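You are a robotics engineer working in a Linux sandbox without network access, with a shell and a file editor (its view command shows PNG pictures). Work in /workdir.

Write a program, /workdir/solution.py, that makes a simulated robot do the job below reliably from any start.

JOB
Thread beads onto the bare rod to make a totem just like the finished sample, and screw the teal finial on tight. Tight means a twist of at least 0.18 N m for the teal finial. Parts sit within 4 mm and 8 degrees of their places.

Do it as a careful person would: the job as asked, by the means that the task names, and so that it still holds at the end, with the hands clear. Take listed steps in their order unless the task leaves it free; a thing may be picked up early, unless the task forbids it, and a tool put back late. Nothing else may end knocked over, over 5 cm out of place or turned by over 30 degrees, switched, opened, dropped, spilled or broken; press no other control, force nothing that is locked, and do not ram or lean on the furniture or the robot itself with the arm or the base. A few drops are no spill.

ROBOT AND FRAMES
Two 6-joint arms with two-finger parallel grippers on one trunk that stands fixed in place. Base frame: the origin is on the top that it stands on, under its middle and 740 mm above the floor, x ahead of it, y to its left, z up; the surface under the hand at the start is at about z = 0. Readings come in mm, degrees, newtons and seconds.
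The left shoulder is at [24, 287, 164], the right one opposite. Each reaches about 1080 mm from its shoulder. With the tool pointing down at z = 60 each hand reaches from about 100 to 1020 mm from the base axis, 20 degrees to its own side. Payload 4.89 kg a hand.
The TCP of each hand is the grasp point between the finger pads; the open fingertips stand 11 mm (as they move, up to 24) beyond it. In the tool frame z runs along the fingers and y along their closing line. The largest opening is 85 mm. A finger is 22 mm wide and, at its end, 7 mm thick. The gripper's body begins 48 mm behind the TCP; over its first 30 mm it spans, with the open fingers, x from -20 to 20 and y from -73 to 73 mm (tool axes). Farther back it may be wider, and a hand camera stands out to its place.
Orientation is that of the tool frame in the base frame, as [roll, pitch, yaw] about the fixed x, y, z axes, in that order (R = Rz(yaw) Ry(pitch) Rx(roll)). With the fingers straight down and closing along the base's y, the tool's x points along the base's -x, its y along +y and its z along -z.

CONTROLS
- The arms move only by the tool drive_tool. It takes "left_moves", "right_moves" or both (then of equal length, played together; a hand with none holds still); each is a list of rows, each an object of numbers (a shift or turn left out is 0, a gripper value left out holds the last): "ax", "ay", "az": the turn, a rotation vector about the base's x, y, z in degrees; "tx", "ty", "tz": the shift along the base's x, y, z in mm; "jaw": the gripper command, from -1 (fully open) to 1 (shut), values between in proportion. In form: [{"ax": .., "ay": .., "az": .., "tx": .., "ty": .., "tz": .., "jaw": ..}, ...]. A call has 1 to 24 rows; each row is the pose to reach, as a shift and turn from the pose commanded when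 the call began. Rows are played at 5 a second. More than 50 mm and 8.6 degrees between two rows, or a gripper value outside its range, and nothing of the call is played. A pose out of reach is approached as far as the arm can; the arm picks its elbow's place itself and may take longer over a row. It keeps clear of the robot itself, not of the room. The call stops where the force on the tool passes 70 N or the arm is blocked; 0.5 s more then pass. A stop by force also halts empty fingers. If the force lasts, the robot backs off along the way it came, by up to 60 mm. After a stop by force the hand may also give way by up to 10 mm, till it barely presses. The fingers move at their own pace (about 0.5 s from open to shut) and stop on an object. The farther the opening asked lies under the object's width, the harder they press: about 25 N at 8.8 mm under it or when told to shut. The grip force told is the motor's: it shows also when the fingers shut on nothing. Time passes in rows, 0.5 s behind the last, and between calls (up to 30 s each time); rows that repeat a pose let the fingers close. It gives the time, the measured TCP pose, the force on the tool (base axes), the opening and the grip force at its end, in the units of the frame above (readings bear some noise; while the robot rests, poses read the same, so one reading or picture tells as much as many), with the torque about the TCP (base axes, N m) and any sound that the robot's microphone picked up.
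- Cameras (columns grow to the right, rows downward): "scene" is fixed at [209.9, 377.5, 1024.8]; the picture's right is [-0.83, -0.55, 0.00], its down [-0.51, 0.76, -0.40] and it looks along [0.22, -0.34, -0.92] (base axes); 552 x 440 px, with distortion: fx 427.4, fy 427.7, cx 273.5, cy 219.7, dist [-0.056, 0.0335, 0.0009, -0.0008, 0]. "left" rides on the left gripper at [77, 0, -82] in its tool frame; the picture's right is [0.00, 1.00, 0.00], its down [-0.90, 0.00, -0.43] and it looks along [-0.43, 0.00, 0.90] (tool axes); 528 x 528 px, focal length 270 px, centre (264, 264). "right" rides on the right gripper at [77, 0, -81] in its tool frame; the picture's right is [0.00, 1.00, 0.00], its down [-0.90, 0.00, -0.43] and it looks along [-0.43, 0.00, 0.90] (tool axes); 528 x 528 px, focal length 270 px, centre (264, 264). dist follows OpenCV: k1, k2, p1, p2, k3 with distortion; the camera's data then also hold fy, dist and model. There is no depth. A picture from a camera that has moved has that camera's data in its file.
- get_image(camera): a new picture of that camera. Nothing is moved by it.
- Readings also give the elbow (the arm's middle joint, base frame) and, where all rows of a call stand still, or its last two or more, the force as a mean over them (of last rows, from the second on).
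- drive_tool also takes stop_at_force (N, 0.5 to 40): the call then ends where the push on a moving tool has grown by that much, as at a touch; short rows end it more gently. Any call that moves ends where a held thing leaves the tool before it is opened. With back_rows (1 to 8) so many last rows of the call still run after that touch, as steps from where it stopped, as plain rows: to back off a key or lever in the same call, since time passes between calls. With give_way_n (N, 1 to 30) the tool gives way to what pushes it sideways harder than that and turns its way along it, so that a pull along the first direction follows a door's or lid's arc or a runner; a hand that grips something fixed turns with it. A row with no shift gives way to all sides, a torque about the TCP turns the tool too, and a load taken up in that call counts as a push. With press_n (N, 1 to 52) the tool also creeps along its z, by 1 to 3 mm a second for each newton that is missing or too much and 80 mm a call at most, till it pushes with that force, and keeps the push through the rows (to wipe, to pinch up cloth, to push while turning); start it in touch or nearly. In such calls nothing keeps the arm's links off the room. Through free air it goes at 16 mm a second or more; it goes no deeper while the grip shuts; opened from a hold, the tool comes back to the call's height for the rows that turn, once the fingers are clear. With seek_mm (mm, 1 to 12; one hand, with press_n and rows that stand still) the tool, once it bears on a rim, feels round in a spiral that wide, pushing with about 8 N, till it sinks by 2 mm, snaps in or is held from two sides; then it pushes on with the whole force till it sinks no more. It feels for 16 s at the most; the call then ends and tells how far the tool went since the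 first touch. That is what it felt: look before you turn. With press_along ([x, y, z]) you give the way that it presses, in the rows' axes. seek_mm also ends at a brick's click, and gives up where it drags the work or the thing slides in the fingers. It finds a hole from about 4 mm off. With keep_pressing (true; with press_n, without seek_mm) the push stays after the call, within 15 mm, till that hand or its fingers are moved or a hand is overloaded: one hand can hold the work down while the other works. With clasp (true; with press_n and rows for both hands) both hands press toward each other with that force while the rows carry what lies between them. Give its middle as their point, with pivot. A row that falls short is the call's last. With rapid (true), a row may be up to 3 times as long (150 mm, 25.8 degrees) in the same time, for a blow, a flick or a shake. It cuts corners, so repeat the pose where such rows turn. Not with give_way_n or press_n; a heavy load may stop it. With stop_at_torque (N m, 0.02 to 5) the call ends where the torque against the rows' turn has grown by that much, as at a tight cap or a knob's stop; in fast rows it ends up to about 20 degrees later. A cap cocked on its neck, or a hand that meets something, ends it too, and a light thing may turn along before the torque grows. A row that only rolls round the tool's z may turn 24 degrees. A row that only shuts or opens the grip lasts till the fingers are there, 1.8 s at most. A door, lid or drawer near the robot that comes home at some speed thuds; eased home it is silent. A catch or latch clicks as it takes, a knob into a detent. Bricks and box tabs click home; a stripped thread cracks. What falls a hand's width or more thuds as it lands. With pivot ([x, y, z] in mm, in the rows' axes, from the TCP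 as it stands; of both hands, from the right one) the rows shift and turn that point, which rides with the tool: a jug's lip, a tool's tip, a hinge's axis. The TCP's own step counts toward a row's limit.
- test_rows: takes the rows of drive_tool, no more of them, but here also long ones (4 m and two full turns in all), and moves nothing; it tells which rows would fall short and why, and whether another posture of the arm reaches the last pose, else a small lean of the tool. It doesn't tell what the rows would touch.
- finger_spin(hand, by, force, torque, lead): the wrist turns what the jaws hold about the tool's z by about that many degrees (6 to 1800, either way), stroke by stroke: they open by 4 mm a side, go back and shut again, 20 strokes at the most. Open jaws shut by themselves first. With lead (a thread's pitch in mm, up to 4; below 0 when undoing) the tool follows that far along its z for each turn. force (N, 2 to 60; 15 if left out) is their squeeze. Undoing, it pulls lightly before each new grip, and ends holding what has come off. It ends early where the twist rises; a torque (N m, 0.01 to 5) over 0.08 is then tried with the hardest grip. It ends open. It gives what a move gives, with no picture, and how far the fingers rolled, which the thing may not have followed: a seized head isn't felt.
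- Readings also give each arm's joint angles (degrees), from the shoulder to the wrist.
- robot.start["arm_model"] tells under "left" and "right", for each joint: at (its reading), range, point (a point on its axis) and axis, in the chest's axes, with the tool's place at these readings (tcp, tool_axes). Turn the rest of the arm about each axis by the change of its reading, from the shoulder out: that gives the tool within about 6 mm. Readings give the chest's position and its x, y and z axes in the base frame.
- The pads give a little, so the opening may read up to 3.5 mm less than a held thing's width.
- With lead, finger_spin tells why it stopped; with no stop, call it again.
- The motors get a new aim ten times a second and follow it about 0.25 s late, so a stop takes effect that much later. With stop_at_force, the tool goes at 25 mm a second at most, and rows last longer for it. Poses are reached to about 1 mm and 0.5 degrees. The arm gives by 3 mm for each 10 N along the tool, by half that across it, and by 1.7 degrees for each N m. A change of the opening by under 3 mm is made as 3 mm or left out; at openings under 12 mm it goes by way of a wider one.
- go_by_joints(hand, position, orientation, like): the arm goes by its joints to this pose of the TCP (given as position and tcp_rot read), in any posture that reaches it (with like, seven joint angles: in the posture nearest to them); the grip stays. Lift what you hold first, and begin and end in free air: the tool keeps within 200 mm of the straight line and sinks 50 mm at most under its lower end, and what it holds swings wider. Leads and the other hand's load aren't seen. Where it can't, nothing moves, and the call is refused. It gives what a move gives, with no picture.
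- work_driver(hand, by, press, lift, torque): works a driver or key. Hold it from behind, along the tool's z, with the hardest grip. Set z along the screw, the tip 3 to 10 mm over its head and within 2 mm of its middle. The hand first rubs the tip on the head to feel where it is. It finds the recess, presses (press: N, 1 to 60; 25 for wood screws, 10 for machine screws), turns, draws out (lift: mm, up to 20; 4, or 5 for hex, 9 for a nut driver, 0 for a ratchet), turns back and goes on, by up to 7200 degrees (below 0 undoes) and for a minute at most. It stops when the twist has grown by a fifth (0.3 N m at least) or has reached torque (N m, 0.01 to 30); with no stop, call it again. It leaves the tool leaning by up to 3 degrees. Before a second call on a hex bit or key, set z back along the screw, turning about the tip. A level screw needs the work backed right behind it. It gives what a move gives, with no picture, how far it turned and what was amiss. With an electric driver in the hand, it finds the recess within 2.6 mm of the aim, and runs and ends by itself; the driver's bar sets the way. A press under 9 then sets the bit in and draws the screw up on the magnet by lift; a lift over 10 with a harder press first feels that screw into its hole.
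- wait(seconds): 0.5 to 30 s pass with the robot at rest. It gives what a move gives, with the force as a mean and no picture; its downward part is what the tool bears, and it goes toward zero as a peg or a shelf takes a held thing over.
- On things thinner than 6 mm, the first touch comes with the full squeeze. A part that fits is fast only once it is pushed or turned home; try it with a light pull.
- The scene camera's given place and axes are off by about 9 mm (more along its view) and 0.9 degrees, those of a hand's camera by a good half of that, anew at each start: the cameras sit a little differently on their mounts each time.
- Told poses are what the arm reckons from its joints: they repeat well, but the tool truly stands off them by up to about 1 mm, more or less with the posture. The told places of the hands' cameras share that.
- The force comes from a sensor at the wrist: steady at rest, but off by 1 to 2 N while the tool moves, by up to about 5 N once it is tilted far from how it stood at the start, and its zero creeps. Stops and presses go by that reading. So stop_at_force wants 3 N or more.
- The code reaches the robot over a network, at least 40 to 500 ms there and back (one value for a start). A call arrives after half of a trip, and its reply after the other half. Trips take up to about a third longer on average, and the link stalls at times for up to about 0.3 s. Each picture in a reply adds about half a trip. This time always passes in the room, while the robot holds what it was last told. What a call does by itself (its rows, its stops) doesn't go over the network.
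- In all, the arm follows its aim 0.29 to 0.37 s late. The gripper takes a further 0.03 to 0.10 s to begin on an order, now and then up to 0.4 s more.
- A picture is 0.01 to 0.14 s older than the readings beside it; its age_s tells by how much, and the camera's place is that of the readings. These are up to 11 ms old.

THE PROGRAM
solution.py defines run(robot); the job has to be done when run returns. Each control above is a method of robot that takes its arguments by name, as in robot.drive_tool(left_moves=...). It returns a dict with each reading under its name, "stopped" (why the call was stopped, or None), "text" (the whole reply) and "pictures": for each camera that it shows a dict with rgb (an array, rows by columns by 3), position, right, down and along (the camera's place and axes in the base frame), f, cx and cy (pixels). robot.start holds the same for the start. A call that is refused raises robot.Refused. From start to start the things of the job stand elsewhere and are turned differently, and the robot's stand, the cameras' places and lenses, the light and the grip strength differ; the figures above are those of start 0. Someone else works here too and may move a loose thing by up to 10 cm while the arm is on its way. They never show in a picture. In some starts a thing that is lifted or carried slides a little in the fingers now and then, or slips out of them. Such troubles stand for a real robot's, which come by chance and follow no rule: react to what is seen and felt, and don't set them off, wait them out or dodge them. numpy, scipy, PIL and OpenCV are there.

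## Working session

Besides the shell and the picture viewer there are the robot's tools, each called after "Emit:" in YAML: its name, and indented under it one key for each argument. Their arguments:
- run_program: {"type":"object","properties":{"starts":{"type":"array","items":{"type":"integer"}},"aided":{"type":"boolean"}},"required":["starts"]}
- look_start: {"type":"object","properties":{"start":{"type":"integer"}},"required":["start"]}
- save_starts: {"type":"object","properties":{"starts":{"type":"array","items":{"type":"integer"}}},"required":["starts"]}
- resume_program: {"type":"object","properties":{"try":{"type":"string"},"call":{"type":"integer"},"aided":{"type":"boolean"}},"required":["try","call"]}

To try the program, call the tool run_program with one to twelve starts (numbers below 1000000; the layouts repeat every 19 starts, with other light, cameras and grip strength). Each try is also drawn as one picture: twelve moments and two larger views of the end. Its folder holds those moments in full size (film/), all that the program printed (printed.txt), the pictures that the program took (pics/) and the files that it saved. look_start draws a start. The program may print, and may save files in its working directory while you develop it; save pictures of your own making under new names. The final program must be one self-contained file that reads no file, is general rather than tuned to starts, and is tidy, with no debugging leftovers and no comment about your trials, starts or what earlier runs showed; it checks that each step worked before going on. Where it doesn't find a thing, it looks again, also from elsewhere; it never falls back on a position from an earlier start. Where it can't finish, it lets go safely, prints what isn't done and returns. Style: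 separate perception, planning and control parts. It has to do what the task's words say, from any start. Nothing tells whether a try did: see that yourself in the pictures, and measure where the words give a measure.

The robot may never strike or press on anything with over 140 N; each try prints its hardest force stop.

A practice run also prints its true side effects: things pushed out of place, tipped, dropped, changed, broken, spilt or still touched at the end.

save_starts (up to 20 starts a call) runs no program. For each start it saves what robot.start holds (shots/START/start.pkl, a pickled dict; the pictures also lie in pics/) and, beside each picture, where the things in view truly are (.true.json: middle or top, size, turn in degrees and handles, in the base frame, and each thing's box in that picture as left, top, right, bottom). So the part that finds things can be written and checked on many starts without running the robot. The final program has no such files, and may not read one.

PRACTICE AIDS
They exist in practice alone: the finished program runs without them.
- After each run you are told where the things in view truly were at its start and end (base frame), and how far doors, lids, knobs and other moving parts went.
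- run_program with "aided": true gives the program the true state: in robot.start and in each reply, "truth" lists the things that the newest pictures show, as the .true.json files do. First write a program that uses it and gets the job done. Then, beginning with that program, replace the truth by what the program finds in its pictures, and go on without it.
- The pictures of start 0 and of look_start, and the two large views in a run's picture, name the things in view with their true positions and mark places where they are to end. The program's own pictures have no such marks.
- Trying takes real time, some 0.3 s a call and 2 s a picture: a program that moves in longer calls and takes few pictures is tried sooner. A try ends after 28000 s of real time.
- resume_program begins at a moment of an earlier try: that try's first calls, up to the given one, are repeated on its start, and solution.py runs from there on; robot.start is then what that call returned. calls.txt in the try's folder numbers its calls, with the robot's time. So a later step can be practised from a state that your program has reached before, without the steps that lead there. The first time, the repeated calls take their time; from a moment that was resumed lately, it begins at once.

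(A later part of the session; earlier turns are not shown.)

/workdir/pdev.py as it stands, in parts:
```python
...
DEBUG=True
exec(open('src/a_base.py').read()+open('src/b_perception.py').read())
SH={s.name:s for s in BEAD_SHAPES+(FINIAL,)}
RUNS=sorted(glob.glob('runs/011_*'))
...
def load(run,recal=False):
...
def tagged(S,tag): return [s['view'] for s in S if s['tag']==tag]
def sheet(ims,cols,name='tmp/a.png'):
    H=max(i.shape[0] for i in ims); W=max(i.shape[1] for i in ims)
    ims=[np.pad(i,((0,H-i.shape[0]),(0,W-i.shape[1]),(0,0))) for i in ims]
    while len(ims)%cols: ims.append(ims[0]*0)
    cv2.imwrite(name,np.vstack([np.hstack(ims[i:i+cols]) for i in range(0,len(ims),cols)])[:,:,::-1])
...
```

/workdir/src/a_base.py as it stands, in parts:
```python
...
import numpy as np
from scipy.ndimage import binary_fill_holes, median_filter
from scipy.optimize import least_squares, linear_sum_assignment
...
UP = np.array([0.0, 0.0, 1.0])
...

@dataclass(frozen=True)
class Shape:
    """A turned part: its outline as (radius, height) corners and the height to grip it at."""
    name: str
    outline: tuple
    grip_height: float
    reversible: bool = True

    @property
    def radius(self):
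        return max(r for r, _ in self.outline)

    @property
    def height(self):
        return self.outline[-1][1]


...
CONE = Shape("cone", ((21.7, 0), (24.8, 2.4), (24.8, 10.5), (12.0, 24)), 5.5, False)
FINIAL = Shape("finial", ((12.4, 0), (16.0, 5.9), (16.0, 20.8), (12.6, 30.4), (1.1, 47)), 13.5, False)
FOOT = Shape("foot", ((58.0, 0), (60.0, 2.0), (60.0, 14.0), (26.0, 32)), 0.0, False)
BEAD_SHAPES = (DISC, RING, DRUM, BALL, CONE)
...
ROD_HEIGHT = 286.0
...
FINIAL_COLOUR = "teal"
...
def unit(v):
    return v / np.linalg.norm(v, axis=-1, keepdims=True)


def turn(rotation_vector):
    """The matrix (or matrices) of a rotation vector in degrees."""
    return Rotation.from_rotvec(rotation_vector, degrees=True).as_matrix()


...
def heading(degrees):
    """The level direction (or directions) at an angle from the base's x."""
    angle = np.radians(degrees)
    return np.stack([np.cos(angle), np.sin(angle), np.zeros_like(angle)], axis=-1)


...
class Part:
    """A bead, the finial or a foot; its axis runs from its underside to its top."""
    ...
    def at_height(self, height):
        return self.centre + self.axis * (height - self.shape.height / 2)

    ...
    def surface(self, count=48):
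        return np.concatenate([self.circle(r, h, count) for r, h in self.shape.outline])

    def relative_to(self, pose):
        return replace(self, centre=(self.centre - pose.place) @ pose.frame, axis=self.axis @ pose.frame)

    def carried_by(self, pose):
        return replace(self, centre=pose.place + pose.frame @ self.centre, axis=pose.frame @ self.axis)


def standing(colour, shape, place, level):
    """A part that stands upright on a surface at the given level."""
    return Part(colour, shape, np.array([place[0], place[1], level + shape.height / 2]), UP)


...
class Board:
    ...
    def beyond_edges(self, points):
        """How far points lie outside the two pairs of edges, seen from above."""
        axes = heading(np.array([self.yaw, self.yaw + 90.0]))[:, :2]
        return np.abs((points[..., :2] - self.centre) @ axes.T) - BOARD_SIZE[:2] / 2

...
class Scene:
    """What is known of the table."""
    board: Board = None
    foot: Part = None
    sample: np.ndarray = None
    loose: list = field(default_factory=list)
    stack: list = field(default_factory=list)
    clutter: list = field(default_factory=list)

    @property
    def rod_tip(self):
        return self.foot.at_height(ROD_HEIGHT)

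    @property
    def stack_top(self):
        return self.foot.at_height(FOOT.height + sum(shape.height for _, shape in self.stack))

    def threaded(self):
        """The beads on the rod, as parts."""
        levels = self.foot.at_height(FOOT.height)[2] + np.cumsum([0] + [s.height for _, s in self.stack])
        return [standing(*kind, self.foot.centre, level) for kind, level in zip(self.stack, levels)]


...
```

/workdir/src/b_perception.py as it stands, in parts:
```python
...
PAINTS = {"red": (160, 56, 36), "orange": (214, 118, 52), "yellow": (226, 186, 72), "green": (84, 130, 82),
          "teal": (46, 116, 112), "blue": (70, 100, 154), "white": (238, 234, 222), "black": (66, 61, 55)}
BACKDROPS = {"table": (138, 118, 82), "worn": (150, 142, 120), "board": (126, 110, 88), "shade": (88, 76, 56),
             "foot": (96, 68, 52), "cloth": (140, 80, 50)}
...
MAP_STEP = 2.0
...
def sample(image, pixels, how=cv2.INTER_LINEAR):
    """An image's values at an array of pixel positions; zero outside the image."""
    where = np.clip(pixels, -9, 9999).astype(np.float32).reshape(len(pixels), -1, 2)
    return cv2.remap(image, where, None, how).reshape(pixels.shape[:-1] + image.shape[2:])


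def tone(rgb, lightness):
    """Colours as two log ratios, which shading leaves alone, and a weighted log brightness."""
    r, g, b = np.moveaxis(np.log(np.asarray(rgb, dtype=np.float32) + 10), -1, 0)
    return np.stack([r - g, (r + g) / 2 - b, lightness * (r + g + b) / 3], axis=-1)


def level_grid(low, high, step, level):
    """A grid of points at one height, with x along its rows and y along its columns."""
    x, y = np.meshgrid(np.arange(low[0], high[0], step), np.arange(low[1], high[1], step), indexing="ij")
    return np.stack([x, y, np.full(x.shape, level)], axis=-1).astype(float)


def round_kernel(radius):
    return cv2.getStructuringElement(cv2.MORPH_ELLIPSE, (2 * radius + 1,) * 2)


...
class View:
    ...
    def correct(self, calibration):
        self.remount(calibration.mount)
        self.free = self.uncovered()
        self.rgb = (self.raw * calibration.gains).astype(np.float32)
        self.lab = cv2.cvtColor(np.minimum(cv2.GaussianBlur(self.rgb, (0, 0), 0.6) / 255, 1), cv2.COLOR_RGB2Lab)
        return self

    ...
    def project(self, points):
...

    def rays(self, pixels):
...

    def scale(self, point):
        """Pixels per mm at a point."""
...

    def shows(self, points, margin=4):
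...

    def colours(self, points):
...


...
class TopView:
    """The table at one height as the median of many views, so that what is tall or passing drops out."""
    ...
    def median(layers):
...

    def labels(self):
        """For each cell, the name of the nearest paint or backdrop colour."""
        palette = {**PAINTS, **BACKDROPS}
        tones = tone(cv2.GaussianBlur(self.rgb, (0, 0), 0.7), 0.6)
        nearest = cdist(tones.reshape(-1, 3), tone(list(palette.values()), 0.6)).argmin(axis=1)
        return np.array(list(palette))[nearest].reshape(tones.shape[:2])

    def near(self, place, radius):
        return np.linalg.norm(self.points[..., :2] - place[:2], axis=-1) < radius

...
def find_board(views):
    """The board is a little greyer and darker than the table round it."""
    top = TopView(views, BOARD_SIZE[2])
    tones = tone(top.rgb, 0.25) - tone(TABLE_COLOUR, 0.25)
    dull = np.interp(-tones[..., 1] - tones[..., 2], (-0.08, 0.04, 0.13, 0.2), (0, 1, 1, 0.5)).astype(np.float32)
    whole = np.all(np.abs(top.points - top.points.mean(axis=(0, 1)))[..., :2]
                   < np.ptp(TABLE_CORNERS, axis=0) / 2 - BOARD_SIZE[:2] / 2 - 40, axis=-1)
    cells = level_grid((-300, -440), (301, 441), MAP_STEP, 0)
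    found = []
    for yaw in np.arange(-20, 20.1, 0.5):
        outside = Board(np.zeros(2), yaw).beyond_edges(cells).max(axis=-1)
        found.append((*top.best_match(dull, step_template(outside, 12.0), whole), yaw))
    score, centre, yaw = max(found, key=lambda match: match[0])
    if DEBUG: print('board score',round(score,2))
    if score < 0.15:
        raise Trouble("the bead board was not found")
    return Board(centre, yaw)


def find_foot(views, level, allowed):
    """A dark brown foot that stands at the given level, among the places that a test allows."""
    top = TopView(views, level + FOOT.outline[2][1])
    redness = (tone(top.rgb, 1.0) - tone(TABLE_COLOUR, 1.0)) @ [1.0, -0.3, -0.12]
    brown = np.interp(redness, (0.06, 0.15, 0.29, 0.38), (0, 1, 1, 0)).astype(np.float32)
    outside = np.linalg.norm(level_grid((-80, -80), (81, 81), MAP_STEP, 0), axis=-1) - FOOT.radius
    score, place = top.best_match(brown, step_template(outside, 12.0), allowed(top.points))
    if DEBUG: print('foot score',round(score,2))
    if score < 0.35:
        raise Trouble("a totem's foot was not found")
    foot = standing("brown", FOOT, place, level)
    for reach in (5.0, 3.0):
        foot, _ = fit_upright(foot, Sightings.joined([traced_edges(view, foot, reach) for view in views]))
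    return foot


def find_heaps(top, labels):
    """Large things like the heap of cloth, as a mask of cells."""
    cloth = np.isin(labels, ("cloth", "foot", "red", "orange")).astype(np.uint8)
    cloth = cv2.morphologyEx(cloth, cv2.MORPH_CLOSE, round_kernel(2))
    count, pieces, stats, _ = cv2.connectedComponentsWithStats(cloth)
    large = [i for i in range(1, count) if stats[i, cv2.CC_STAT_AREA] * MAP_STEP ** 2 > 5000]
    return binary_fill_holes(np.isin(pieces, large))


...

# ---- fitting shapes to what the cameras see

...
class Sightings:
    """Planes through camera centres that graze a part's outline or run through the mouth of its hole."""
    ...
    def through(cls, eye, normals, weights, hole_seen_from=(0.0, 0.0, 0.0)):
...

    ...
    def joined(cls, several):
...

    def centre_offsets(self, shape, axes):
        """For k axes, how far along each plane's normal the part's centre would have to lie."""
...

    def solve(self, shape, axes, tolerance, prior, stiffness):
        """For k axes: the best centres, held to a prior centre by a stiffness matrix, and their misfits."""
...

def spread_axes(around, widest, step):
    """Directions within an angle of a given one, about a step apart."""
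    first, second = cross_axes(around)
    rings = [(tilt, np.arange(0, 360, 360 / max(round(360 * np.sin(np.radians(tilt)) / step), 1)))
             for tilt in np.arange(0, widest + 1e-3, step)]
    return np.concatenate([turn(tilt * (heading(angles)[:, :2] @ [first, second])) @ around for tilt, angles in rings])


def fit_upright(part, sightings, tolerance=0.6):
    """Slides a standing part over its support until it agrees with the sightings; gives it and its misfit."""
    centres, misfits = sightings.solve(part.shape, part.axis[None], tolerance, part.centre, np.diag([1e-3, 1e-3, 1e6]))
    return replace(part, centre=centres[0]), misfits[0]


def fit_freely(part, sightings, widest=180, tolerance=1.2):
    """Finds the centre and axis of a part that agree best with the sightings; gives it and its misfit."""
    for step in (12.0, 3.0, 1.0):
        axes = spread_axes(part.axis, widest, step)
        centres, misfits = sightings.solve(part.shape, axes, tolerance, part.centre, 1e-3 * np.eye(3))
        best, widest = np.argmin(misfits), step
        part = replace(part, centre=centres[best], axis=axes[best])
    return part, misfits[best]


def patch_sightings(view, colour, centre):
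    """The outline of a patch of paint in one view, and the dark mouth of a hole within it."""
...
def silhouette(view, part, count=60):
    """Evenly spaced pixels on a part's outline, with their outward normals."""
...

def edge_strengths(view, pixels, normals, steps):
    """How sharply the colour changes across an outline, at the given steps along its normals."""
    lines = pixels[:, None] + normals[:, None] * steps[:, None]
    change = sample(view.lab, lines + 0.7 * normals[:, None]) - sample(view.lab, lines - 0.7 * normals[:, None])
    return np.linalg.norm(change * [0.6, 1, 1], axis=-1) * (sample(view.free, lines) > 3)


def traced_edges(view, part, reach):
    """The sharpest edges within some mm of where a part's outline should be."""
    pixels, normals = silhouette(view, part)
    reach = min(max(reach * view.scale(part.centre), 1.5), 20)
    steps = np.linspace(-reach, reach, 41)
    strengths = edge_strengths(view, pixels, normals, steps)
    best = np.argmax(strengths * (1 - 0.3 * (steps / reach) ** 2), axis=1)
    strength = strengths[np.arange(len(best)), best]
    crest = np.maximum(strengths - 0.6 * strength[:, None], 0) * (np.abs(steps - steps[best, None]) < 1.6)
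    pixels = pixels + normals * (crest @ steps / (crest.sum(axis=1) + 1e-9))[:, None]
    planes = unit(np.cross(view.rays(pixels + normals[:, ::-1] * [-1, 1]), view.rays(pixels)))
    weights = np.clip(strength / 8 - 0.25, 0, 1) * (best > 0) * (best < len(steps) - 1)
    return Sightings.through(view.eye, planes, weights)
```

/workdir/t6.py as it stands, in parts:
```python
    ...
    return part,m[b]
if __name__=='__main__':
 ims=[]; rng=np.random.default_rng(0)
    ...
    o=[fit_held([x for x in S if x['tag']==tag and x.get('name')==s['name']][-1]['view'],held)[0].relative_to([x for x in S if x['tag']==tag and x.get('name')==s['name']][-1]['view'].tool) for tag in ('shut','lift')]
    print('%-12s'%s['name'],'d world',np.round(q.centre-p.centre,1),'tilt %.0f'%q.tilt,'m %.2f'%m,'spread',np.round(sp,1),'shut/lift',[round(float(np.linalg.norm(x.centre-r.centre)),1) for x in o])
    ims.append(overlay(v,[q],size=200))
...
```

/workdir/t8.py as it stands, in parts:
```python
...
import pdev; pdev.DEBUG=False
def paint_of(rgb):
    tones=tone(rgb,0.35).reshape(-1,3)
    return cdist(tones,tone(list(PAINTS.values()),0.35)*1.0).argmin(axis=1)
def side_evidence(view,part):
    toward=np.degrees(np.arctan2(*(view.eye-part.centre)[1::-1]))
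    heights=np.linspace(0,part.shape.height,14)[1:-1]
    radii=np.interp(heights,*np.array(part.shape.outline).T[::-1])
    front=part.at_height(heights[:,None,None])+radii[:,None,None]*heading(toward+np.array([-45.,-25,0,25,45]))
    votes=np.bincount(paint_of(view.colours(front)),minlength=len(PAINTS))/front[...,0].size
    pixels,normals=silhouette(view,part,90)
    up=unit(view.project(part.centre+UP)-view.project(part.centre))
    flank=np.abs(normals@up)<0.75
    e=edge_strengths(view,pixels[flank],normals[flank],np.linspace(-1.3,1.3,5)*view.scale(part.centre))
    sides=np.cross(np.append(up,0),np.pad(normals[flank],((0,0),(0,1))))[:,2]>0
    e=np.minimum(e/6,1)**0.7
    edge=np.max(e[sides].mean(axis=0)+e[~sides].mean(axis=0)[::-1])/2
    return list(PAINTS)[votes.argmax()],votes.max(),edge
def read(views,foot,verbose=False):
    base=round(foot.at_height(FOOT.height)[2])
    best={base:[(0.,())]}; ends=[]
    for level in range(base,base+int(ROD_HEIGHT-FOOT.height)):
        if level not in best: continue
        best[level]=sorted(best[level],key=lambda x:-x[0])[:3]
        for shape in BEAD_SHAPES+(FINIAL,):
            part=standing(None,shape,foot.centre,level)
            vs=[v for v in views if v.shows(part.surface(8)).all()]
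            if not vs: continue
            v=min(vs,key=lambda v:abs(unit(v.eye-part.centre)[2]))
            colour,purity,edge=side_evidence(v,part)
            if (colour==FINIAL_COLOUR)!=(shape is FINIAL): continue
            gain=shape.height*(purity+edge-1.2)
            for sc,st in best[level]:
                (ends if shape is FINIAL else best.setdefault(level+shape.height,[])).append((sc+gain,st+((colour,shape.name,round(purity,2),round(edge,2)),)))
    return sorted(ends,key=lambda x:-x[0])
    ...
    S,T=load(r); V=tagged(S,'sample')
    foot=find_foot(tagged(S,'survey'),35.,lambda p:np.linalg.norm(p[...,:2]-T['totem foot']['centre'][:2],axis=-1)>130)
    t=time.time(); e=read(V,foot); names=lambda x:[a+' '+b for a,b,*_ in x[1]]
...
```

```bash
cd /workdir && sed -i 's/paint_of(view.colours(front))/paint_of(1.6*view.colours(front))/; s/gain=shape.height\*(purity+edge-1.2)/gain=shape.height*(purity+edge-1.0)-8/' t8.py && python t8.py 2>&1 | grep -v Warn
```

```text
19 1.6s True 108 [('100', ['white cone']), ('97', ['orange drum'])]
     0.68/1.00 0.92/0.99 0.62/0.63 0.95/1.00 0.75/0.77 0.95/0.80 0.92/1.00 0.92/0.91 0.77/1.00 0.73/1.00 0.80/1.00 0.87/1.00 0.87/0.96
21 1.7s True 133 [('127', ['blue ring']), ('126', ['orange drum'])]
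     1.00/0.99 0.97/0.76 0.92/0.99 0.87/0.98 0.75/1.00 1.00/0.76 0.90/1.00 0.95/1.00 0.88/1.00 0.80/1.00 0.75/1.00 0.88/1.00 0.75/0.99
22 1.6s True 142 [('133', ['orange drum']), ('130', ['yellow ring'])]
     0.97/1.00 0.95/0.82 0.93/1.00 1.00/0.99 0.78/1.00 1.00/0.70 0.90/1.00 1.00/1.00 0.88/1.00 0.78/1.00 0.88/1.00 0.83/1.00 0.80/0.99
26 1.7s False 129 [('122', ['orange ball', 'white ring']), ('122', ['blue ring', 'orange ball'])]
     0.92/0.99 0.62/0.95 0.92/1.00 0.97/1.00 0.82/1.00 0.80/0.81 0.97/1.00 0.92/1.00 0.87/1.00 0.68/1.00 0.65/1.00 0.97/1.00 0.77/1.00
27 1.7s False 123 [('120', ['orange ball']), ('120', ['blue ball', 'red drum', 'green cone'])]
     0.98/0.43 0.67/0.91 0.97/1.00 0.97/0.97 0.58/1.00 0.88/0.71 0.97/1.00 1.00/1.00 0.95/1.00 0.75/1.00 0.73/1.00 0.88/1.00 0.80/1.00
29 1.7s True 112 [('111', ['white cone']), ('108', ['blue ring'])]
     1.00/1.00 1.00/0.91 0.55/0.60 0.90/1.00 0.80/0.71 1.00/0.78 0.98/0.97 0.87/0.87 0.85/1.00 0.78/1.00 0.97/1.00 0.87/1.00 0.80/1.00
30 1.6s True 138 [('131', ['white ring']), ('131', ['blue ring'])]
     0.98/0.99 0.97/0.70 0.92/0.97 0.95/0.95 0.77/1.00 0.98/0.66 0.98/1.00 0.95/1.00 1.00/1.00 0.80/1.00 0.70/1.00 0.90/1.00 0.80/1.00
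37 1.6s True 122 [('113', ['green drum']), ('112', ['orange drum'])]
     1.00/1.00 1.00/0.86 0.80/0.81 0.88/0.93 0.50/1.00 0.97/0.66 0.98/1.00 0.93/1.00 1.00/1.00 0.80/1.00 0.70/1.00 0.87/1.00 0.78/0.99
23 1.7s True 142 [('132', ['orange drum']), ('129', ['green drum'])]
     1.00/1.00 0.98/0.86 0.95/0.99 0.98/1.00 0.68/1.00 0.98/0.65 1.00/1.00 1.00/1.00 1.00/1.00 0.73/1.00 0.63/1.00 0.90/1.00 0.85/0.99
31 1.6s True 134 [('126', ['orange drum']), ('122', ['green drum'])]
     1.00/1.00 0.75/0.84 1.00/1.00 0.92/1.00 0.63/1.00 0.97/0.80 0.92/1.00 0.92/1.00 0.93/1.00 0.80/1.00 0.70/1.00 0.88/1.00 0.80/0.99
```

```bash
cd /workdir && cat > t9.py <<'E'
from pdev import *
import pdev; pdev.DEBUG=False
import collections
TRUE='blue disc,white ring,red drum,green cone,yellow ball,white disc,black ring,green drum,orange cone,blue ball,yellow disc,red ring,teal finial'.split(',')
out=collections.defaultdict(list)
for r in RUNS+['runs/007_start23','runs/007_start31']:
    S,T=load(r); V=tagged(S,'sample'); level=67
    for n in TRUE:
        part=standing(n.split()[0],SH[n.split()[1]],T['finished sample totem']['centre'],level); level+=part.shape.height
        view=min([v for v in V if v.shows(part.surface(8)).all()],key=lambda v:abs(unit(v.eye-part.centre)[2]))
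        toward=np.degrees(np.arctan2(*(view.eye-part.centre)[1::-1]))
        heights=np.linspace(0,part.shape.height,14)[3:-3]
        radii=np.interp(heights,*np.array(part.shape.outline).T[::-1])
        front=part.at_height(heights[:,None,None])+radii[:,None,None]*heading(toward+np.array([-45.,-25,0,25,45]))
        out[n].append(np.median(view.colours(front),axis=(0,1)))
for n,v in out.items():
    v=np.array(v); t=tone(1.6*v,1)
    print('%-12s'%n,np.round(np.median(v,axis=0)),'tone min',np.round(t.min(0),2),'max',np.round(t.max(0),2),'paint',np.round(tone(PAINTS[n.split()[0]],1),2))
E
python t9.py
```

```text
blue disc    [21. 38. 70.] tone min [-0.6  -0.92  3.99] max [-0.41 -0.65  4.65] paint [-0.32 -0.56  4.73]
white ring   [116. 117. 111.] tone min [-0.05  0.    4.99] max [0.02 0.11 5.46] paint [0.02 0.06 5.49]
red drum     [60. 13.  4.] tone min [0.74 1.04 3.35] max [1.44 1.3  4.23] paint [0.95 0.83 4.38]
green cone   [55. 87. 50.] tone min [-0.53  0.23  4.32] max [-0.32  0.33  4.9 ] paint [-0.4   0.22  4.67]
yellow ball  [98. 78. 14.] tone min [0.15 1.44 4.1 ] max [0.28 1.97 4.86] paint [0.19 0.96 5.05]
white disc   [131. 127. 114.] tone min [-0.02  0.06  5.19] max [0.03 0.17 5.63] paint [0.02 0.06 5.49]
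black ring   [16. 11.  7.] tone min [0.12 0.28 2.85] max [0.33 0.48 3.81] paint [0.07 0.12 4.26]
green drum   [28. 51. 25.] tone min [-0.68  0.31  3.74] max [-0.45  0.63  4.46] paint [-0.4   0.22  4.67]
orange cone  [141.  72.  23.] tone min [0.44 1.1  4.34] max [0.65 1.43 5.02] paint [0.56 1.   4.8 ]
blue ball    [18. 34. 56.] tone min [-0.6  -0.92  3.85] max [-0.44 -0.64  4.7 ] paint [-0.32 -0.56  4.73]
yellow disc  [124.  98.  17.] tone min [0.2  1.42 4.48] max [0.24 2.   5.28] paint [0.19 0.96 5.05]
red ring     [96. 26. 12.] tone min [0.95 0.83 3.83] max [1.37 1.38 4.88] paint [0.95 0.83 4.38]
teal finial  [33. 97. 96.] tone min [-1.07 -0.52  4.7 ] max [-0.88 -0.41  5.32] paint [-0.81 -0.37  4.56]
```

```bash
cd /workdir && python - <<'E'
s=open('t8.py').read()
s=s.replace("def paint_of(rgb):",'''SHADED={"red": (80, 20, 8), "orange": (141, 72, 23), "yellow": (110, 88, 15), "green": (42, 70, 38),
 "teal": (33, 97, 96), "blue": (20, 36, 63), "white": (124, 122, 112), "black": (18, 13, 9)}
def paint_of(rgb):''').replace("tone(list(PAINTS.values()),0.35)*1.0","tone(list(SHADED.values()),0.35)").replace("1.6*view","view")
old=s[s.index("    e=edge_strengths"):s.index("    return list(PAINTS)")]
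new='''    steps=np.linspace(-6,6,25)
    e=edge_strengths(view,pixels[flank],normals[flank],steps*view.scale(part.centre))
    edge=np.mean(e[:,np.abs(steps)<=1.5].max(axis=1)/(e.max(axis=1)+1.5))
'''
s=s.replace(old,new).replace("(purity+edge-1.0)-8","(purity+edge-0.9)-8")
open('t8.py','w').write(s)
E
python t8.py 2>&1 | grep -v Warn
```

```text
19 1.5s True 113 [('108', ['white cone']), ('103', ['yellow ring'])]
     0.83/0.86 1.00/0.88 0.62/0.56 0.97/0.88 0.73/0.72 0.98/0.76 0.87/0.90 0.92/0.80 0.68/0.89 0.77/0.92 0.87/0.91 0.82/0.92 0.83/0.89
21 1.6s True 135 [('128', ['orange drum']), ('127', ['blue ring'])]
     1.00/0.87 1.00/0.70 0.92/0.90 0.82/0.80 0.90/0.90 1.00/0.71 0.87/0.91 0.93/0.91 0.85/0.90 0.78/0.92 0.88/0.91 0.77/0.91 0.77/0.88
22 1.5s True 144 [('136', ['yellow ring']), ('135', ['orange drum'])]
     0.98/0.89 0.97/0.78 0.93/0.91 0.97/0.88 0.87/0.90 1.00/0.70 0.82/0.92 1.00/0.91 0.87/0.92 0.83/0.93 0.87/0.91 0.83/0.93 0.75/0.87
26 1.5s True 146 [('138', ['orange drum']), ('137', ['white ring'])]
     0.98/0.89 0.97/0.82 0.92/0.91 0.95/0.89 0.90/0.90 1.00/0.77 0.92/0.92 0.90/0.92 0.70/0.91 0.80/0.92 0.95/0.91 0.88/0.93 0.80/0.89
27 1.5s True 138 [('134', ['blue ring']), ('134', ['white ring'])]
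     1.00/0.89 1.00/0.80 0.88/0.90 0.92/0.86 0.83/0.89 1.00/0.73 0.90/0.90 0.92/0.91 0.78/0.90 0.80/0.92 0.93/0.90 0.83/0.92 0.78/0.86
29 1.5s True 112 [('111', ['white cone']), ('103', ['yellow ring'])]
     0.95/0.89 1.00/0.84 0.53/0.54 0.95/0.89 0.72/0.71 1.00/0.77 0.88/0.90 0.90/0.78 0.83/0.90 0.78/0.93 0.78/0.93 0.73/0.94 0.80/0.90
30 1.5s True 141 [('135', ['white ring']), ('135', ['white ball', 'green drum', 'orange cone'])]
     1.00/0.88 1.00/0.75 0.92/0.87 0.97/0.87 0.87/0.90 1.00/0.67 0.87/0.90 0.92/0.89 0.87/0.91 0.80/0.91 0.88/0.91 0.80/0.92 0.83/0.85
37 1.5s True 128 [('120', ['white ring']), ('119', ['yellow ring'])]
     1.00/0.88 1.00/0.77 0.80/0.72 0.85/0.83 0.88/0.90 1.00/0.68 0.88/0.90 0.92/0.89 0.83/0.91 0.80/0.90 0.90/0.91 0.82/0.92 0.75/0.84
23 1.5s True 149 [('139', ['orange drum']), ('139', ['green drum'])]
     1.00/0.88 1.00/0.80 0.92/0.90 0.98/0.88 0.93/0.90 1.00/0.69 0.92/0.91 1.00/0.90 0.92/0.91 0.80/0.91 0.87/0.90 0.87/0.92 0.78/0.87
31 1.6s True 142 [('136', ['orange drum']), ('134', ['white ring'])]
     1.00/0.90 0.97/0.77 0.92/0.92 0.93/0.88 0.92/0.90 1.00/0.76 0.92/0.92 0.92/0.91 0.78/0.92 0.78/0.92 0.87/0.91 0.80/0.92 0.77/0.88
```

```bash
cd /workdir && python - <<'E'
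s=open('src/b_perception.py').read()
i=s.index('def edge_strengths')
new='''def edge_strengths(view, pixels, normals, steps):
    """How sharply the colour changes across an outline, at the given steps along its normals."""
    lines = pixels[:, None] + normals[:, None] * steps[:, None]
    change = sample(view.lab, lines + 0.7 * normals[:, None]) - sample(view.lab, lines - 0.7 * normals[:, None])
    return np.linalg.norm(change, axis=-1)


def traced_edges(view, part, reach, in_hand=False):
    """Where a part's own colours give way to those round it, within some mm of its supposed outline."""
    pixels, normals = silhouette(view, part)
    reach = np.clip(reach * view.scale(part.centre), 2.0, 20.0)
    steps, middle = np.linspace(-reach, reach, 41), view.project(part.centre)
    lines = pixels[:, None] + normals[:, None] * steps[:, None]
    inside = middle + (pixels - middle)[::2, None] * np.linspace(0.3, 0.92, 6)[:, None]
    outside = pixels[::2, None] + normals[::2, None] * np.linspace(0.6, 1.6, 4)[:, None] * reach
    colours = sample(view.lab, lines).reshape(-1, 3)
    own, other = (np.mean((1 + cdist(colours, sample(view.lab, region).reshape(-1, 3), "sqeuclidean") / 16) ** -3, axis=1)
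                  for region in (inside, outside))
    belongs = (own / (own + other) - 0.5).reshape(len(pixels), -1) * (steps[1] - steps[0])
    gain = np.cumsum(belongs, axis=1) - belongs / 2
    strengths = edge_strengths(view, pixels, normals, steps)
    best = np.argmax(gain + np.sqrt(strengths), axis=1)
    strengths *= np.abs(steps - steps[best, None]) < 1.6
    strength = strengths.max(axis=1)
    crest = np.maximum(strengths - 0.6 * strength[:, None], 0)
    pixels = pixels + normals * (crest @ steps / (crest.sum(axis=1) + 1e-9))[:, None]
    planes = unit(np.cross(view.rays(pixels + normals[:, ::-1] * [-1, 1]), view.rays(pixels)))
    sureness = gain[np.arange(len(best)), best] - np.maximum(gain[:, 0], gain[:, -1])
    weights = np.clip(strength / 8 - 0.1, 0, 1) * np.clip(sureness / min(reach / 4, 1), 0, 1)
    return Sightings.through(view.eye, planes, weights * (in_hand | (sample(view.free, lines).min(axis=1) > 2)))
'''
open('tmp/b_old.py','w').write(s)
s=s[:i]+new
s=s.replace("""        self.lab = cv2.cvtColor(np.minimum(cv2.GaussianBlur(self.rgb, (0, 0), 0.6) / 255, 1), cv2.COLOR_RGB2Lab)
""","""        smooth = np.minimum(cv2.GaussianBlur(self.rgb, (0, 0), 0.6) / 255, 1)
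        self.lab = cv2.cvtColor(smooth, cv2.COLOR_RGB2Lab) * np.float32([0.55, 1, 1])
""")
open('src/b_perception.py','w').write(s)
E
python t3.py 2>&1 | tail -29; python t4.py | cut -c1-26,80-
```

```text
37 white disc bead tilt 0 fit 179 [('disc', 0.52, 0.46, -0.16, 3.36), ('cone', 1.05, 1.4, -11.53, 2.79)]
37 6.0s
black ring bead   xy max 1.3 z -1.0..1.5 tilt 4..9 misfit 0.31..0.68 margin 0.06 gap -3.0..0.2 es 2.40 margin 0.10
blue ball bead    xy max 1.4 z -0.6..1.8 tilt 2..6 misfit 0.35..0.46 margin 0.05 gap -1.8..0.8 es 4.00 margin -0.02
blue disc bead    xy max 1.5 z -0.2..2.3 tilt 1..4 misfit 0.30..0.51 margin 0.16 gap -1.0..1.8 es 3.70 margin 0.20
blue drum bead    xy max 1.2 z -0.6..1.6 tilt 3..5 misfit 0.32..0.47 margin 0.24 gap -1.8..0.7 es 3.79 margin 0.71
green ball bead   xy max 1.2 z -0.4..1.6 tilt 2..6 misfit 0.30..0.57 margin -0.03 gap -1.6..0.7 es 2.88 margin -0.01
green cone bead   xy max 1.2 z -1.5..0.6 tilt 0..4 misfit 0.32..0.49 margin 0.33 gap -1.3..0.5 es 3.03 margin 0.39
green drum bead   xy max 1.2 z -0.7..1.7 tilt 2..5 misfit 0.31..0.60 margin 0.25 gap -1.8..0.7 es 2.96 margin 0.60
orange cone bead  xy max 1.3 z -0.1..2.1 tilt 1..3 misfit 0.27..0.50 margin 0.16 gap -1.3..1.7 es 3.83 margin 0.74
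red drum bead     xy max 1.2 z -1.9..1.1 tilt -6..7 misfit 0.49..0.67 margin 0.10 gap -3.1..0.8 es 3.65 margin 0.57
red ring bead     xy max 1.5 z -0.6..2.8 tilt 1..11 misfit 0.32..0.56 margin -0.04 gap -3.6..1.3 es 3.69 margin 0.05
teal finial       xy max 1.3 z -1.6..1.9 tilt -5..4 misfit 0.26..0.49 margin 8.51 gap -1.8..1.3 es 3.12 margin 3.12
white disc bead   xy max 0.9 z 0.2..5.6 tilt 1..14 misfit 0.43..0.81 margin -0.11 gap -1.1..1.4 es 3.36 margin 0.01
white ring bead   xy max 1.3 z 0.3..4.9 tilt 3..17 misfit 0.49..0.79 margin 0.07 gap -1.7..0.3 es 3.50 margin 0.12
yellow ball bead  xy max 1.4 z -1.2..2.0 tilt -5..13 misfit 0.19..0.49 margin -0.15 gap -3.4..1.5 es 3.70 margin -0.08
yellow disc bead  xy max 1.1 z 0.3..1.9 tilt 1..6 misfit 0.28..0.64 margin 0.18 gap -1.3..1.8 es 3.89 margin 0.35
('green', array([ 337., -193.]), [array([0.42, 0.81, 3.94, 3.23])])
('green', array([ 355., -143.]), [array([ 0.5 ,  0.94, -0.42,  2.87])])
('green', array([ 353., -126.]), [array([ 0.84,  1.  , -3.85,  2.9 ])])
('green', array([ 381., -274.]), [array([ 0.8 ,  1.01, -3.79,  3.18])])
('green', array([327., -45.]), [array([ 0.91,  1.02, -4.57,  3.29])])
('green', array([ 374., -168.]), [array([ 0.82,  1.14, -4.03,  2.88])])
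('black', array([113., 381.]), [array([ 1.43,  2.02, -0.79,  1.14])])
('black', array([ 101., -476.]), [array([0.59, 2.19, 2.75, 1.48])])
('white', array([635., 346.]), [array([ 0.74,  2.25, -4.66,  1.28])])
('black', array([  75., -506.]), [array([  1.23,   2.25, -22.65,   1.12])])
('white', array([585., 342.]), [array([ 0.66,  2.34, -1.45,  1.29])])
('black', array([  91., -469.]), [array([0.35, 2.36, 7.85, 1.5 ])])
hover   black ring bead   18] xy max 1.1 m 0.07..0.34 scale 1.87
hover   blue ball bead    .4 m 0.13..0.25 scale 1.85
hover   blue disc bead    21] xy max 1.6 m 0.09..0.24 scale 1.90
hover   blue drum bead    1 ] xy max 1.6 m 0.05..0.17 scale 1.82
hover   green ball bead   24] xy max 1.1 m 0.06..0.21 scale 1.92
hover   green cone bead   .04..0.13 scale 1.90
hover   green drum bead     ] xy max 1.8 m 0.04..0.36 scale 1.87
hover   orange cone bead  08] xy max 0.9 m 0.05..0.15 scale 1.90
hover   red drum bead     .12 scale 1.79
hover   red ring bead      max 1.5 m 0.04..0.21 scale 1.83
hover   teal finial       
hover   white disc bead   02] xy max 1.4 m 0.13..0.27 scale 1.86
hover   white ring bead   56] xy max 2.0 m 0.06..0.35 scale 1.85
hover   yellow ball bead   max 1.1 m 0.04..0.23 scale 1.92
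hover   yellow disc bead  18] xy max 1.6 m 0.04..0.32 scale 1.86
survey  black ring bead   25] xy max 1.5 m 0.36..0.85 scale 0.53
survey  blue ball bead     max 1.3 m 0.57..0.80 scale 0.56
survey  blue disc bead    04] xy max 1.5 m 0.43..0.81 scale 0.52
survey  blue drum bead    26] xy max 1.3 m 0.53..0.81 scale 0.50
survey  green ball bead   28] xy max 1.2 m 0.50..0.90 scale 0.58
survey  green cone bead   .51..0.78 scale 0.48
survey  green drum bead   28] xy max 1.2 m 0.55..1.08 scale 0.52
survey  orange cone bead  12] xy max 1.4 m 0.39..0.75 scale 0.55
survey  red drum bead     .06 scale 0.56
survey  red ring bead      max 1.6 m 0.68..0.92 scale 0.49
survey  teal finial       
survey  white disc bead   1 ] xy max 1.0 m 0.68..1.12 scale 0.51
survey  white ring bead   19] xy max 1.3 m 0.75..1.01 scale 0.52
survey  yellow ball bead   max 1.1 m 0.37..0.84 scale 0.54
survey  yellow disc bead  02] xy max 0.9 m 0.48..0.93 scale 0.55
```

```bash
cd /workdir && python - <<'E'
s=open('src/b_perception.py').read()
s=s.replace("    if DEBUG: print('board score',round(score,2))\n","").replace("    if DEBUG: print('foot score',round(score,2))\n","")
s=s.replace('''BACKDROPS = {''','''SHADED_PAINTS = {"red": (80, 20, 8), "orange": (141, 72, 23), "yellow": (110, 88, 15), "green": (42, 70, 38),
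                 "teal": (33, 97, 96), "blue": (20, 36, 63), "white": (124, 122, 112), "black": (18, 13, 9)}
BACKDROPS = {''')
s=s.replace('''def level_grid(''','''def nearest_colours(rgb, palette, lightness):
    """For an array of colours, the names of the nearest ones in a palette."""
    distances = cdist(tone(rgb, lightness).reshape(-1, 3), tone(list(palette.values()), lightness))
    return np.array(list(palette))[distances.argmin(axis=1)].reshape(rgb.shape[:-1])


def level_grid(''')
old=s[s.index('        palette = {**PAINTS, **BACKDROPS}'):s.index('    def near(self')]
s=s.replace(old,'''        return nearest_colours(cv2.GaussianBlur(self.rgb, (0, 0), 0.7), {**PAINTS, **BACKDROPS}, 0.6)

''')
s=s.replace('''    foot = standing("brown", FOOT, place, level)
    for reach in (5.0, 3.0):
        foot, _ = fit_upright(foot, Sightings.joined([traced_edges(view, foot, reach) for view in views]))
    return foot
''','''    return fit_resting(standing("brown", FOOT, place, level), views)[0]
''')
old=s[s.index('def find_heaps'):s.index('# ---- fitting shapes')]
s=s.replace(old,'''def find_heaps(labels):
    """Large coloured things like a heap of cloth, as a mask of cells."""
    coloured = ~np.isin(labels, ("table", "worn", "board", "shade", "white", "black"))
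    coloured = cv2.morphologyEx(coloured.astype(np.uint8), cv2.MORPH_CLOSE, round_kernel(2))
    count, pieces, stats, _ = cv2.connectedComponentsWithStats(coloured)
    large = [i for i in range(1, count) if stats[i, cv2.CC_STAT_AREA] * MAP_STEP ** 2 > 7000]
    return binary_fill_holes(np.isin(pieces, large))


def find_patches(top, labels):
    """Patches of paint about as large as a part, as (colour, centre), the largest first."""
    patches = []
    for colour in PAINTS:
        mask = cv2.morphologyEx((labels == colour).astype(np.uint8), cv2.MORPH_CLOSE, round_kernel(1))
        mask = binary_fill_holes(mask)
        depth = distance_transform_edt(mask) * MAP_STEP
        while depth.max() > 6.5:
            cell = np.unravel_index(np.argmax(depth), depth.shape)
            own = mask & top.near(top.points[cell], depth[cell] + 6)
            if depth[cell] < 36:
                patches.append((depth[cell], colour, top.points[own].mean(axis=0)))
            depth[top.near(top.points[cell], 1.3 * depth[cell] + 9)] = 0
    return [patch[1:] for patch in sorted(patches, key=lambda patch: -patch[0])]


''')
s=s.replace('''

def spread_axes''','''
    def agreement(self, part):
        """The share of a part's outline that was seen within a millimetre of its place."""
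        misses = self.centre_offsets(part.shape, part.axis[None])[0] - self.normals @ part.centre
        return np.mean(self.weights * (np.abs(misses) < 1.0))


def spread_axes''')
old=s[s.index('def fit_upright'):s.index('def fit_freely')]
s=s.replace(old,'')
s=s.replace('''def traced_edges(view, part, reach, in_hand=False):''','''def traced_edges(view, part, reach, among_fingers=False):''')
s=s.replace('''    return Sightings.through(view.eye, planes, weights * (in_hand | (sample(view.free, lines).min(axis=1) > 2)))
''','''    visible = among_fingers | (sample(view.free, lines).min(axis=1) > 2)
    return Sightings.through(view.eye, planes[visible], weights[visible])


def fit_resting(part, views):
    """Slides and turns a part on its support to match the views; gives it and how well it agrees."""
    for reach in (5.0, 3.0, 2.0):
        sightings = Sightings.joined([traced_edges(view, part, reach) for view in views])
        yaws = np.arange(-6.0, 7.0)
        axes = turn(np.outer(yaws, UP)) @ part.axis
        centres, misfits = sightings.solve(part.shape, axes, 0.6, part.centre, np.diag([1e-2, 1e-2, 1e6]))
        best = np.argmin(misfits + 0.005 * np.abs(yaws))
        part = replace(part, centre=centres[best], axis=axes[best])
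    return part, sightings.agreement(part)


def fit_held(held, view):
    """Where a held part lies between the fingers, in the tool frame, and how well that agrees with the view."""
    closing = view.tool.frame[:, 1]
    expected, pitches = held.carried_by(view.tool), np.arange(-30.0, 31.0)
    axes = turn(np.outer(pitches, closing)) @ expected.axis
    stiffness = 0.5 * np.outer(closing, closing) + 0.03 * np.eye(3)
    fits = []
    for shift in ((0, 0, 0), (6, 0, 0), (-6, 0, 0), (0, 0, 6), (0, 0, -6)):
        part = replace(expected, centre=expected.centre + view.tool.frame @ shift)
        for reach in (6.0, 4.0, 2.5, 2.0) if any(shift) else (3.5, 2.5, 2.0):
            sightings = traced_edges(view, part, reach, among_fingers=True)
            centres, misfits = sightings.solve(part.shape, axes, 0.2 + 0.1 * reach, expected.centre, stiffness)
            best = np.argmin(misfits + 0.006 * np.abs(pitches))
            part = replace(part, centre=centres[best], axis=axes[best])
        fits.append((part.relative_to(view.tool), sightings.agreement(part)))
    return max(fits, key=lambda fit: fit[1] - 0.015 * np.linalg.norm(fit[0].centre - held.centre))


def wears_its_colour(part, view):
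    """Whether the picture shows a part's paint within its outline."""
    middle = view.project(part.centre)
    pixels = middle + (silhouette(view, part)[0] - middle)[:, None] * np.linspace(0.3, 0.85, 5)[:, None]
    colours = sample(view.rgb, pixels)
    lit = nearest_colours(colours, {**PAINTS, **BACKDROPS}, 0.6) == part.colour
    return np.mean(lit | (nearest_colours(colours, SHADED_PAINTS, 0.35) == part.colour)) > 0.55


def seen_again(part, view):
    """A resting part at its exact place, or None if the view does not show it about where it was."""
    found, agreement = fit_resting(part, [view])
    there = agreement > 0.4 and np.linalg.norm(found.centre - part.centre) < 8 and wears_its_colour(found, view)
    return found if there else None


# ---- the loose parts

def come_to_rest(part, board):
    """Sets a roughly fitted part exactly onto what lies under it."""
    if part.shape.reversible and part.tilt > 90:
        part = replace(part, axis=-part.axis)
    may_lean = -3 < board.beyond_edges(part.centre).max() < part.shape.radius
    if part.tilt < (13 if may_lean else 25):
        return standing(*part.kind, part.centre, board.level(part.centre))
    if part.shape.reversible and part.tilt > 78:
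        part = replace(part, axis=unit(part.axis * [1, 1, 0]))
    return replace(part, centre=part.centre - np.clip(board.distance(part.surface()).min(), -4, 4) * UP)


def explain_patch(views, colour, centre, board):
    """The parts that a patch of paint may be, by shape, each with the cost of taking it so."""
    seen = [(view, patch_sightings(view, colour, centre)) for view in views]
    seen = [(view, sightings) for view, sightings in seen if sightings]
    if len(seen) < 3:
        return {}
    outlines = Sightings.joined([one for _, sightings in seen for one in sightings])
    holes = [one for _, sightings in seen for one in sightings[1:]]
    shapes = (FINIAL,) if colour == FINIAL_COLOUR else BEAD_SHAPES
    rough = sorted((fit_freely(Part(colour, shape, centre, UP), outlines) for shape in shapes), key=lambda fit: fit[1])
    choices = {}
    for part, rough_misfit in rough:
        if rough_misfit < min(rough[0][1] + 0.7, 1.8):
            for reach in (4.0, 2.5):
                edges = Sightings.joined([traced_edges(view, part, reach) for view, _ in seen] + holes)
                part, misfit = fit_freely(part, edges, 12, 0.8)
            afloat = np.clip((abs(board.distance(part.surface()).min()) - 2) / 6, 0, 1)
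            choices[part.shape] = come_to_rest(part, board), rough_misfit + misfit + afloat
    return choices


def find_loose_things(views, scene):
    """The heaps on the table, and for each loose part what it may be."""
    top = TopView(views, 22.0)
    labels = top.labels()
    labels[top.near(scene.foot.centre, FOOT.radius - 2) | top.near(scene.sample.centre, 105)] = "table"
    heaps = find_heaps(labels)
    labels[heaps] = "table"
    finds, taken = [], []
    for colour, centre in find_patches(top, labels):
        if all(np.linalg.norm(centre - other) > 24 for other in taken):
            choices = explain_patch(views, colour, centre, scene.board)
            if choices:
                finds.append(choices)
                taken.append(centre)
    depth = MAP_STEP * (distance_transform_edt(heaps) - distance_transform_edt(~heaps))
    return Heaps(top.points[0, 0, :2], MAP_STEP, depth if heaps.any() else np.full(heaps.shape, -1e3)), finds


def name_parts(finds, wanted):
    """Settles each find's shape so that as many as possible of the wanted kinds are there."""
    parts = [min(choices.values(), key=lambda choice: choice[1])[0] for choices in finds]
    costs = np.full((len(finds), len(wanted)), 9.0)
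    for (row, choices), (column, (colour, shape)) in itertools.product(enumerate(finds), enumerate(wanted)):
        if parts[row].colour == colour and shape in choices:
            extra = choices[shape][1] - choices[parts[row].shape][1]
            costs[row, column] = extra + 0.3 * choices[shape][1] if extra < 0.6 else 9.0
    for row, column in zip(*linear_sum_assignment(costs)):
        if costs[row, column] < 9.0:
            parts[row] = finds[row][wanted[column][1]][0]
    return parts


# ---- totems from the side

def side_evidence(part, view):
    """For a supposed part of a totem: its colour, and how well its front and its flanks bear it out (0 to 2)."""
    toward = np.degrees(np.arctan2(*(view.eye - part.centre)[1::-1]))
    heights = np.linspace(0, part.shape.height, 14)[1:-1, None, None]
    radii = np.interp(heights, *np.transpose(part.shape.outline)[::-1])
    front = part.at_height(heights) + radii * heading(toward + np.linspace(-45, 45, 5))
    colours, counts = np.unique(nearest_colours(view.colours(front), SHADED_PAINTS, 0.35), return_counts=True)
    pixels, normals = silhouette(view, part, 90)
    flank = np.abs(normals @ unit(view.project(part.centre + UP) - view.project(part.centre))) < 0.75
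    steps = np.linspace(-6, 6, 25)
    strengths = edge_strengths(view, pixels[flank], normals[flank], steps * view.scale(part.centre))
    sharpest = strengths[:, np.abs(steps) <= 1.5].max(axis=1) / (strengths.max(axis=1) + 1.5)
    return str(colours[counts.argmax()]), counts.max() / counts.sum() + sharpest.mean()


def read_totem(views, foot):
    """The likeliest lists of the kinds on a foot's rod, from the bottom up, as (score, kinds); best first."""
    base = round(foot.at_height(FOOT.height)[2])
    stacks, finished = {base: [(0.0, ())]}, []
    for level in range(base, round(foot.at_height(ROD_HEIGHT)[2])):
        below = sorted(stacks.get(level, []), key=lambda stack: -stack[0])[:4]
        for shape in BEAD_SHAPES + (FINIAL,) if below else ():
            part = standing("", shape, foot.centre, level)
            showing = [view for view in views if view.shows(part.surface(8)).all()]
            if not showing:
                continue
            colour, evidence = side_evidence(part, min(showing, key=lambda view: abs(unit(view.eye - part.centre)[2])))
            if (colour == FINIAL_COLOUR) == (shape is FINIAL):
                gain = shape.height * (evidence - 1.15) - 6
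                longer = finished if shape is FINIAL else stacks.setdefault(level + shape.height, [])
                longer += [(score + gain, kinds + ((colour, shape),)) for score, kinds in below]
    return sorted(itertools.chain(finished, *stacks.values()), key=lambda stack: -stack[0])[:5]
''')
open('src/b_perception.py','w').write(s)

s=open('src/a_base.py').read()
s=s.replace("import binary_fill_holes, median_filter","import binary_fill_holes, distance_transform_edt, median_filter")
s=s.replace("(1.1, 47)), 13.5, False)","(1.1, 47)), 15.5, False)")
s=s.replace('''@dataclass
class Scene:''','''@dataclass
class Heaps:
    """Soft clutter on the table, as a map of how far each cell lies inside it."""
    corner: np.ndarray
    step: float
    depth: np.ndarray

    def distance(self, points):
        """About how far points are from the heaps, taken as steep mounds."""
        cells = np.clip(np.rint((points[..., :2] - self.corner) / self.step), 0, np.subtract(self.depth.shape, 1))
        inside, z = self.depth[cells[..., 0].astype(int), cells[..., 1].astype(int)], points[..., 2]
        return np.maximum(np.maximum(-inside, (z - 20 - 1.5 * inside) / 1.8), z - 135)


@dataclass
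class Scene:''')
s=s.replace('''    sample: np.ndarray = None
''','''    sample: Part = None
    heaps: Heaps = None
''').replace('''    clutter: list = field(default_factory=list)
''','')
open('src/a_base.py','w').write(s)
E
cat > t10.py <<'E'
from pdev import *
import collections
TRUE='blue disc,white ring,red drum,green cone,yellow ball,white disc,black ring,green drum,orange cone,blue ball,yellow disc,red ring,teal finial'.split(',')
KINDS=tuple((n.split()[0],SH[n.split()[1]]) for n in TRUE)
def scene_of(r,S):
    f='tmp/scene_'+os.path.basename(r)+'.pkl'
    V=tagged(S,'survey'); sc=Scene(); sc.board=find_board(V)
    sc.foot=find_foot(V,12.,lambda p:sc.board.level(p)>0)
    sc.sample=find_foot(V,35.,lambda p:np.linalg.norm((p-sc.foot.centre)[...,:2],axis=-1)>130)
    sc.heaps,finds=find_loose_things(V,sc); sc.loose=name_parts(finds,KINDS)
    return sc,finds
if __name__=='__main__':
  ims=[]
  for r in sys.argv[1:] or RUNS:
    S,T=load(r); t0=time.time(); sc,finds=scene_of(r,S)
    e=read_totem(tagged(S,'sample'),sc.sample)
    print(r[-2:],'%.0fs'%(time.time()-t0),len(sc.loose),'foot',np.round((sc.foot.centre-T['totem foot']['centre'])[:2],1),'sample',np.round((sc.sample.centre-T['finished sample totem']['centre'])[:2],1),e[0][1]==KINDS,[round(x[0]) for x in e])
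    for p,f in zip(sc.loose,finds):
        t=T.get(p.name+' bead') or T.get(p.name)
        if t is None or np.linalg.norm(p.centre-t['centre'])>2.3 or p.tilt>0 or t['tilt']%180: print('   ',p.name,np.round(p.centre),t and np.round(p.centre-t['centre'],1),'tilt %.0f'%p.tilt,t and t['tilt'],{k.name:round(float(v[1]),2) for k,v in f.items()})
    ag=[];bad=[]
    for s in S:
        if s['tag']!='hover': continue
        p=next(p for p in sc.loose if p.name==s['name']); t=s['T'].get(p.name+' bead') or s['T'][p.name]
        q,a=fit_resting(p,[s['view']]); ok=seen_again(p,s['view']) is not None; moved=np.linalg.norm(p.centre-t['centre'])
        if ok==(moved>5) or moved>5: print('    hover',p.name,'ok',ok,'moved %.0f'%moved,'agree %.2f'%a,wears_its_colour(q,s['view']))
        if moved<5: ag.append((round(float(a),2),p.name,round(float(np.linalg.norm((q.centre-t['centre'])[:2])),1)))
        for d in ((12,0,0),(0,20,0),(-40,30,0),(0,-9,0)):
            q=seen_again(replace(p,centre=p.centre+d),s['view'])
            if q is not None and np.linalg.norm((q.centre-t['centre'])[:2])>3: bad.append((p.name,d,np.round(q.centre-t['centre'])))
    print('    least agreement',sorted(ag)[:3],'max err',max(a[2] for a in ag),'false',bad)
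    ims.append(cv2.cvtColor(np.clip(128+sc.heaps.depth*2,0,255).astype(np.uint8),cv2.COLOR_GRAY2RGB)[::2,::2])
  sheet(ims,4)
E
python t10.py
```

```text
19 9s 15 foot [-0.6 -0.3] sample [0.5 0. ] True [65, 60, 56, 55, 55]
    green drum [ 337. -192.   24.] [-69.7 -10.8   0. ] tilt 0 0 {'drum': 1.55}
    red drum [160. -65.  18.] [-0.   0.4  0.8] tilt 32 32 {'drum': 0.84}Traceback (most recent call last):
  File "/workdir/t10.py", line 24, in <module>
    p=next(p for p in sc.loose if p.name==s['name']); t=s['T'].get(p.name+' bead') or s['T'][p.name]
StopIteration
```

```bash
cd /workdir && cat > t11.py <<'E'
from t10 import *
ims=[]
for r in RUNS+['runs/007_start23','runs/007_start31']:
    S,T=load(r); V=tagged(S,'survey'); top=TopView(V,22.); L=top.labels()
    out=[]
    for n in ('teal finial','green drum bead','green cone bead'):
        c=np.array(T[n]['centre'],float); m=top.near(c,9); out.append((np.round(np.median(top.rgb[m],axis=0)),np.round(tone(np.median(top.rgb[m],axis=0),.6),2)))
    print(r[-2:],*[f'{a} {b}' for a,b in out])
    c=np.array(T['teal finial']['centre']); i,j=np.round((c[:2]-top.points[0,0,:2])/2).astype(int)
    pal={**PAINTS,**BACKDROPS}; lab=np.array([[pal[x] for x in row] for row in L[i-20:i+20,j-20:j+20]],np.uint8)
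    ims.append(cv2.resize(np.vstack([np.clip(top.rgb[i-20:i+20,j-20:j+20],0,255).astype(np.uint8),lab]),None,fx=3,fy=3,interpolation=0))
print(tone(PAINTS['teal'],.6),tone(PAINTS['green'],.6)); sheet(ims,10)
E
python t11.py
```

```text
19 [ 36. 106. 100.] [-0.93 -0.42  2.66] [ 94. 126.  82.] [-0.27  0.26  2.81] [ 88. 133.  83.] [-0.38  0.24  2.82]
21 [ 52. 133. 130.] [-0.83 -0.4   2.81] [ 87. 135.  86.] [-0.4   0.22  2.82] [ 91. 144.  94.] [-0.42  0.18  2.86]
22 [ 56. 142. 137.] [-0.83 -0.38  2.84] [ 83. 121.  81.] [-0.34  0.19  2.78] [ 93. 139.  90.] [-0.37  0.21  2.85]
26 [ 44. 136. 134.] [-1.   -0.48  2.79] [ 84. 136.  85.] [-0.45  0.21  2.82] [ 82. 134.  84.] [-0.45  0.2   2.81]
27 [ 42. 124. 119.] [-0.95 -0.44  2.74] [ 82. 130.  82.] [-0.42  0.21  2.8 ] [ 85. 133.  82.] [-0.41  0.24  2.81]
29 [ 59. 129. 123.] [-0.7  -0.31  2.81] [ 79. 122.  75.] [-0.39  0.24  2.76] [ 85. 123.  79.] [-0.34  0.23  2.79]
30 [ 59. 140. 138.] [-0.77 -0.37  2.85] [ 86. 137.  86.] [-0.42  0.22  2.82] [ 93. 143.  92.] [-0.4   0.21  2.86]
37 [ 44. 125. 124.] [-0.92 -0.45  2.76] [ 79. 127.  78.] [-0.43  0.23  2.78] [ 95. 147. 102.] [-0.4   0.14  2.89]
23 [26. 95. 92.] [-1.07 -0.5   2.57] [ 85. 132.  84.] [-0.41  0.21  2.81] [ 81. 129.  81.] [-0.43  0.21  2.79]
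31 [31. 95. 92.] [-0.95 -0.44  2.6 ] [ 72. 120.  71.] [-0.46  0.24  2.74] [ 89. 139.  90.] [-0.4   0.2   2.84]
[-0.81093025 -0.37320423  2.7331312 ] [-0.39834738  0.22068024  2.8013456 ]
```

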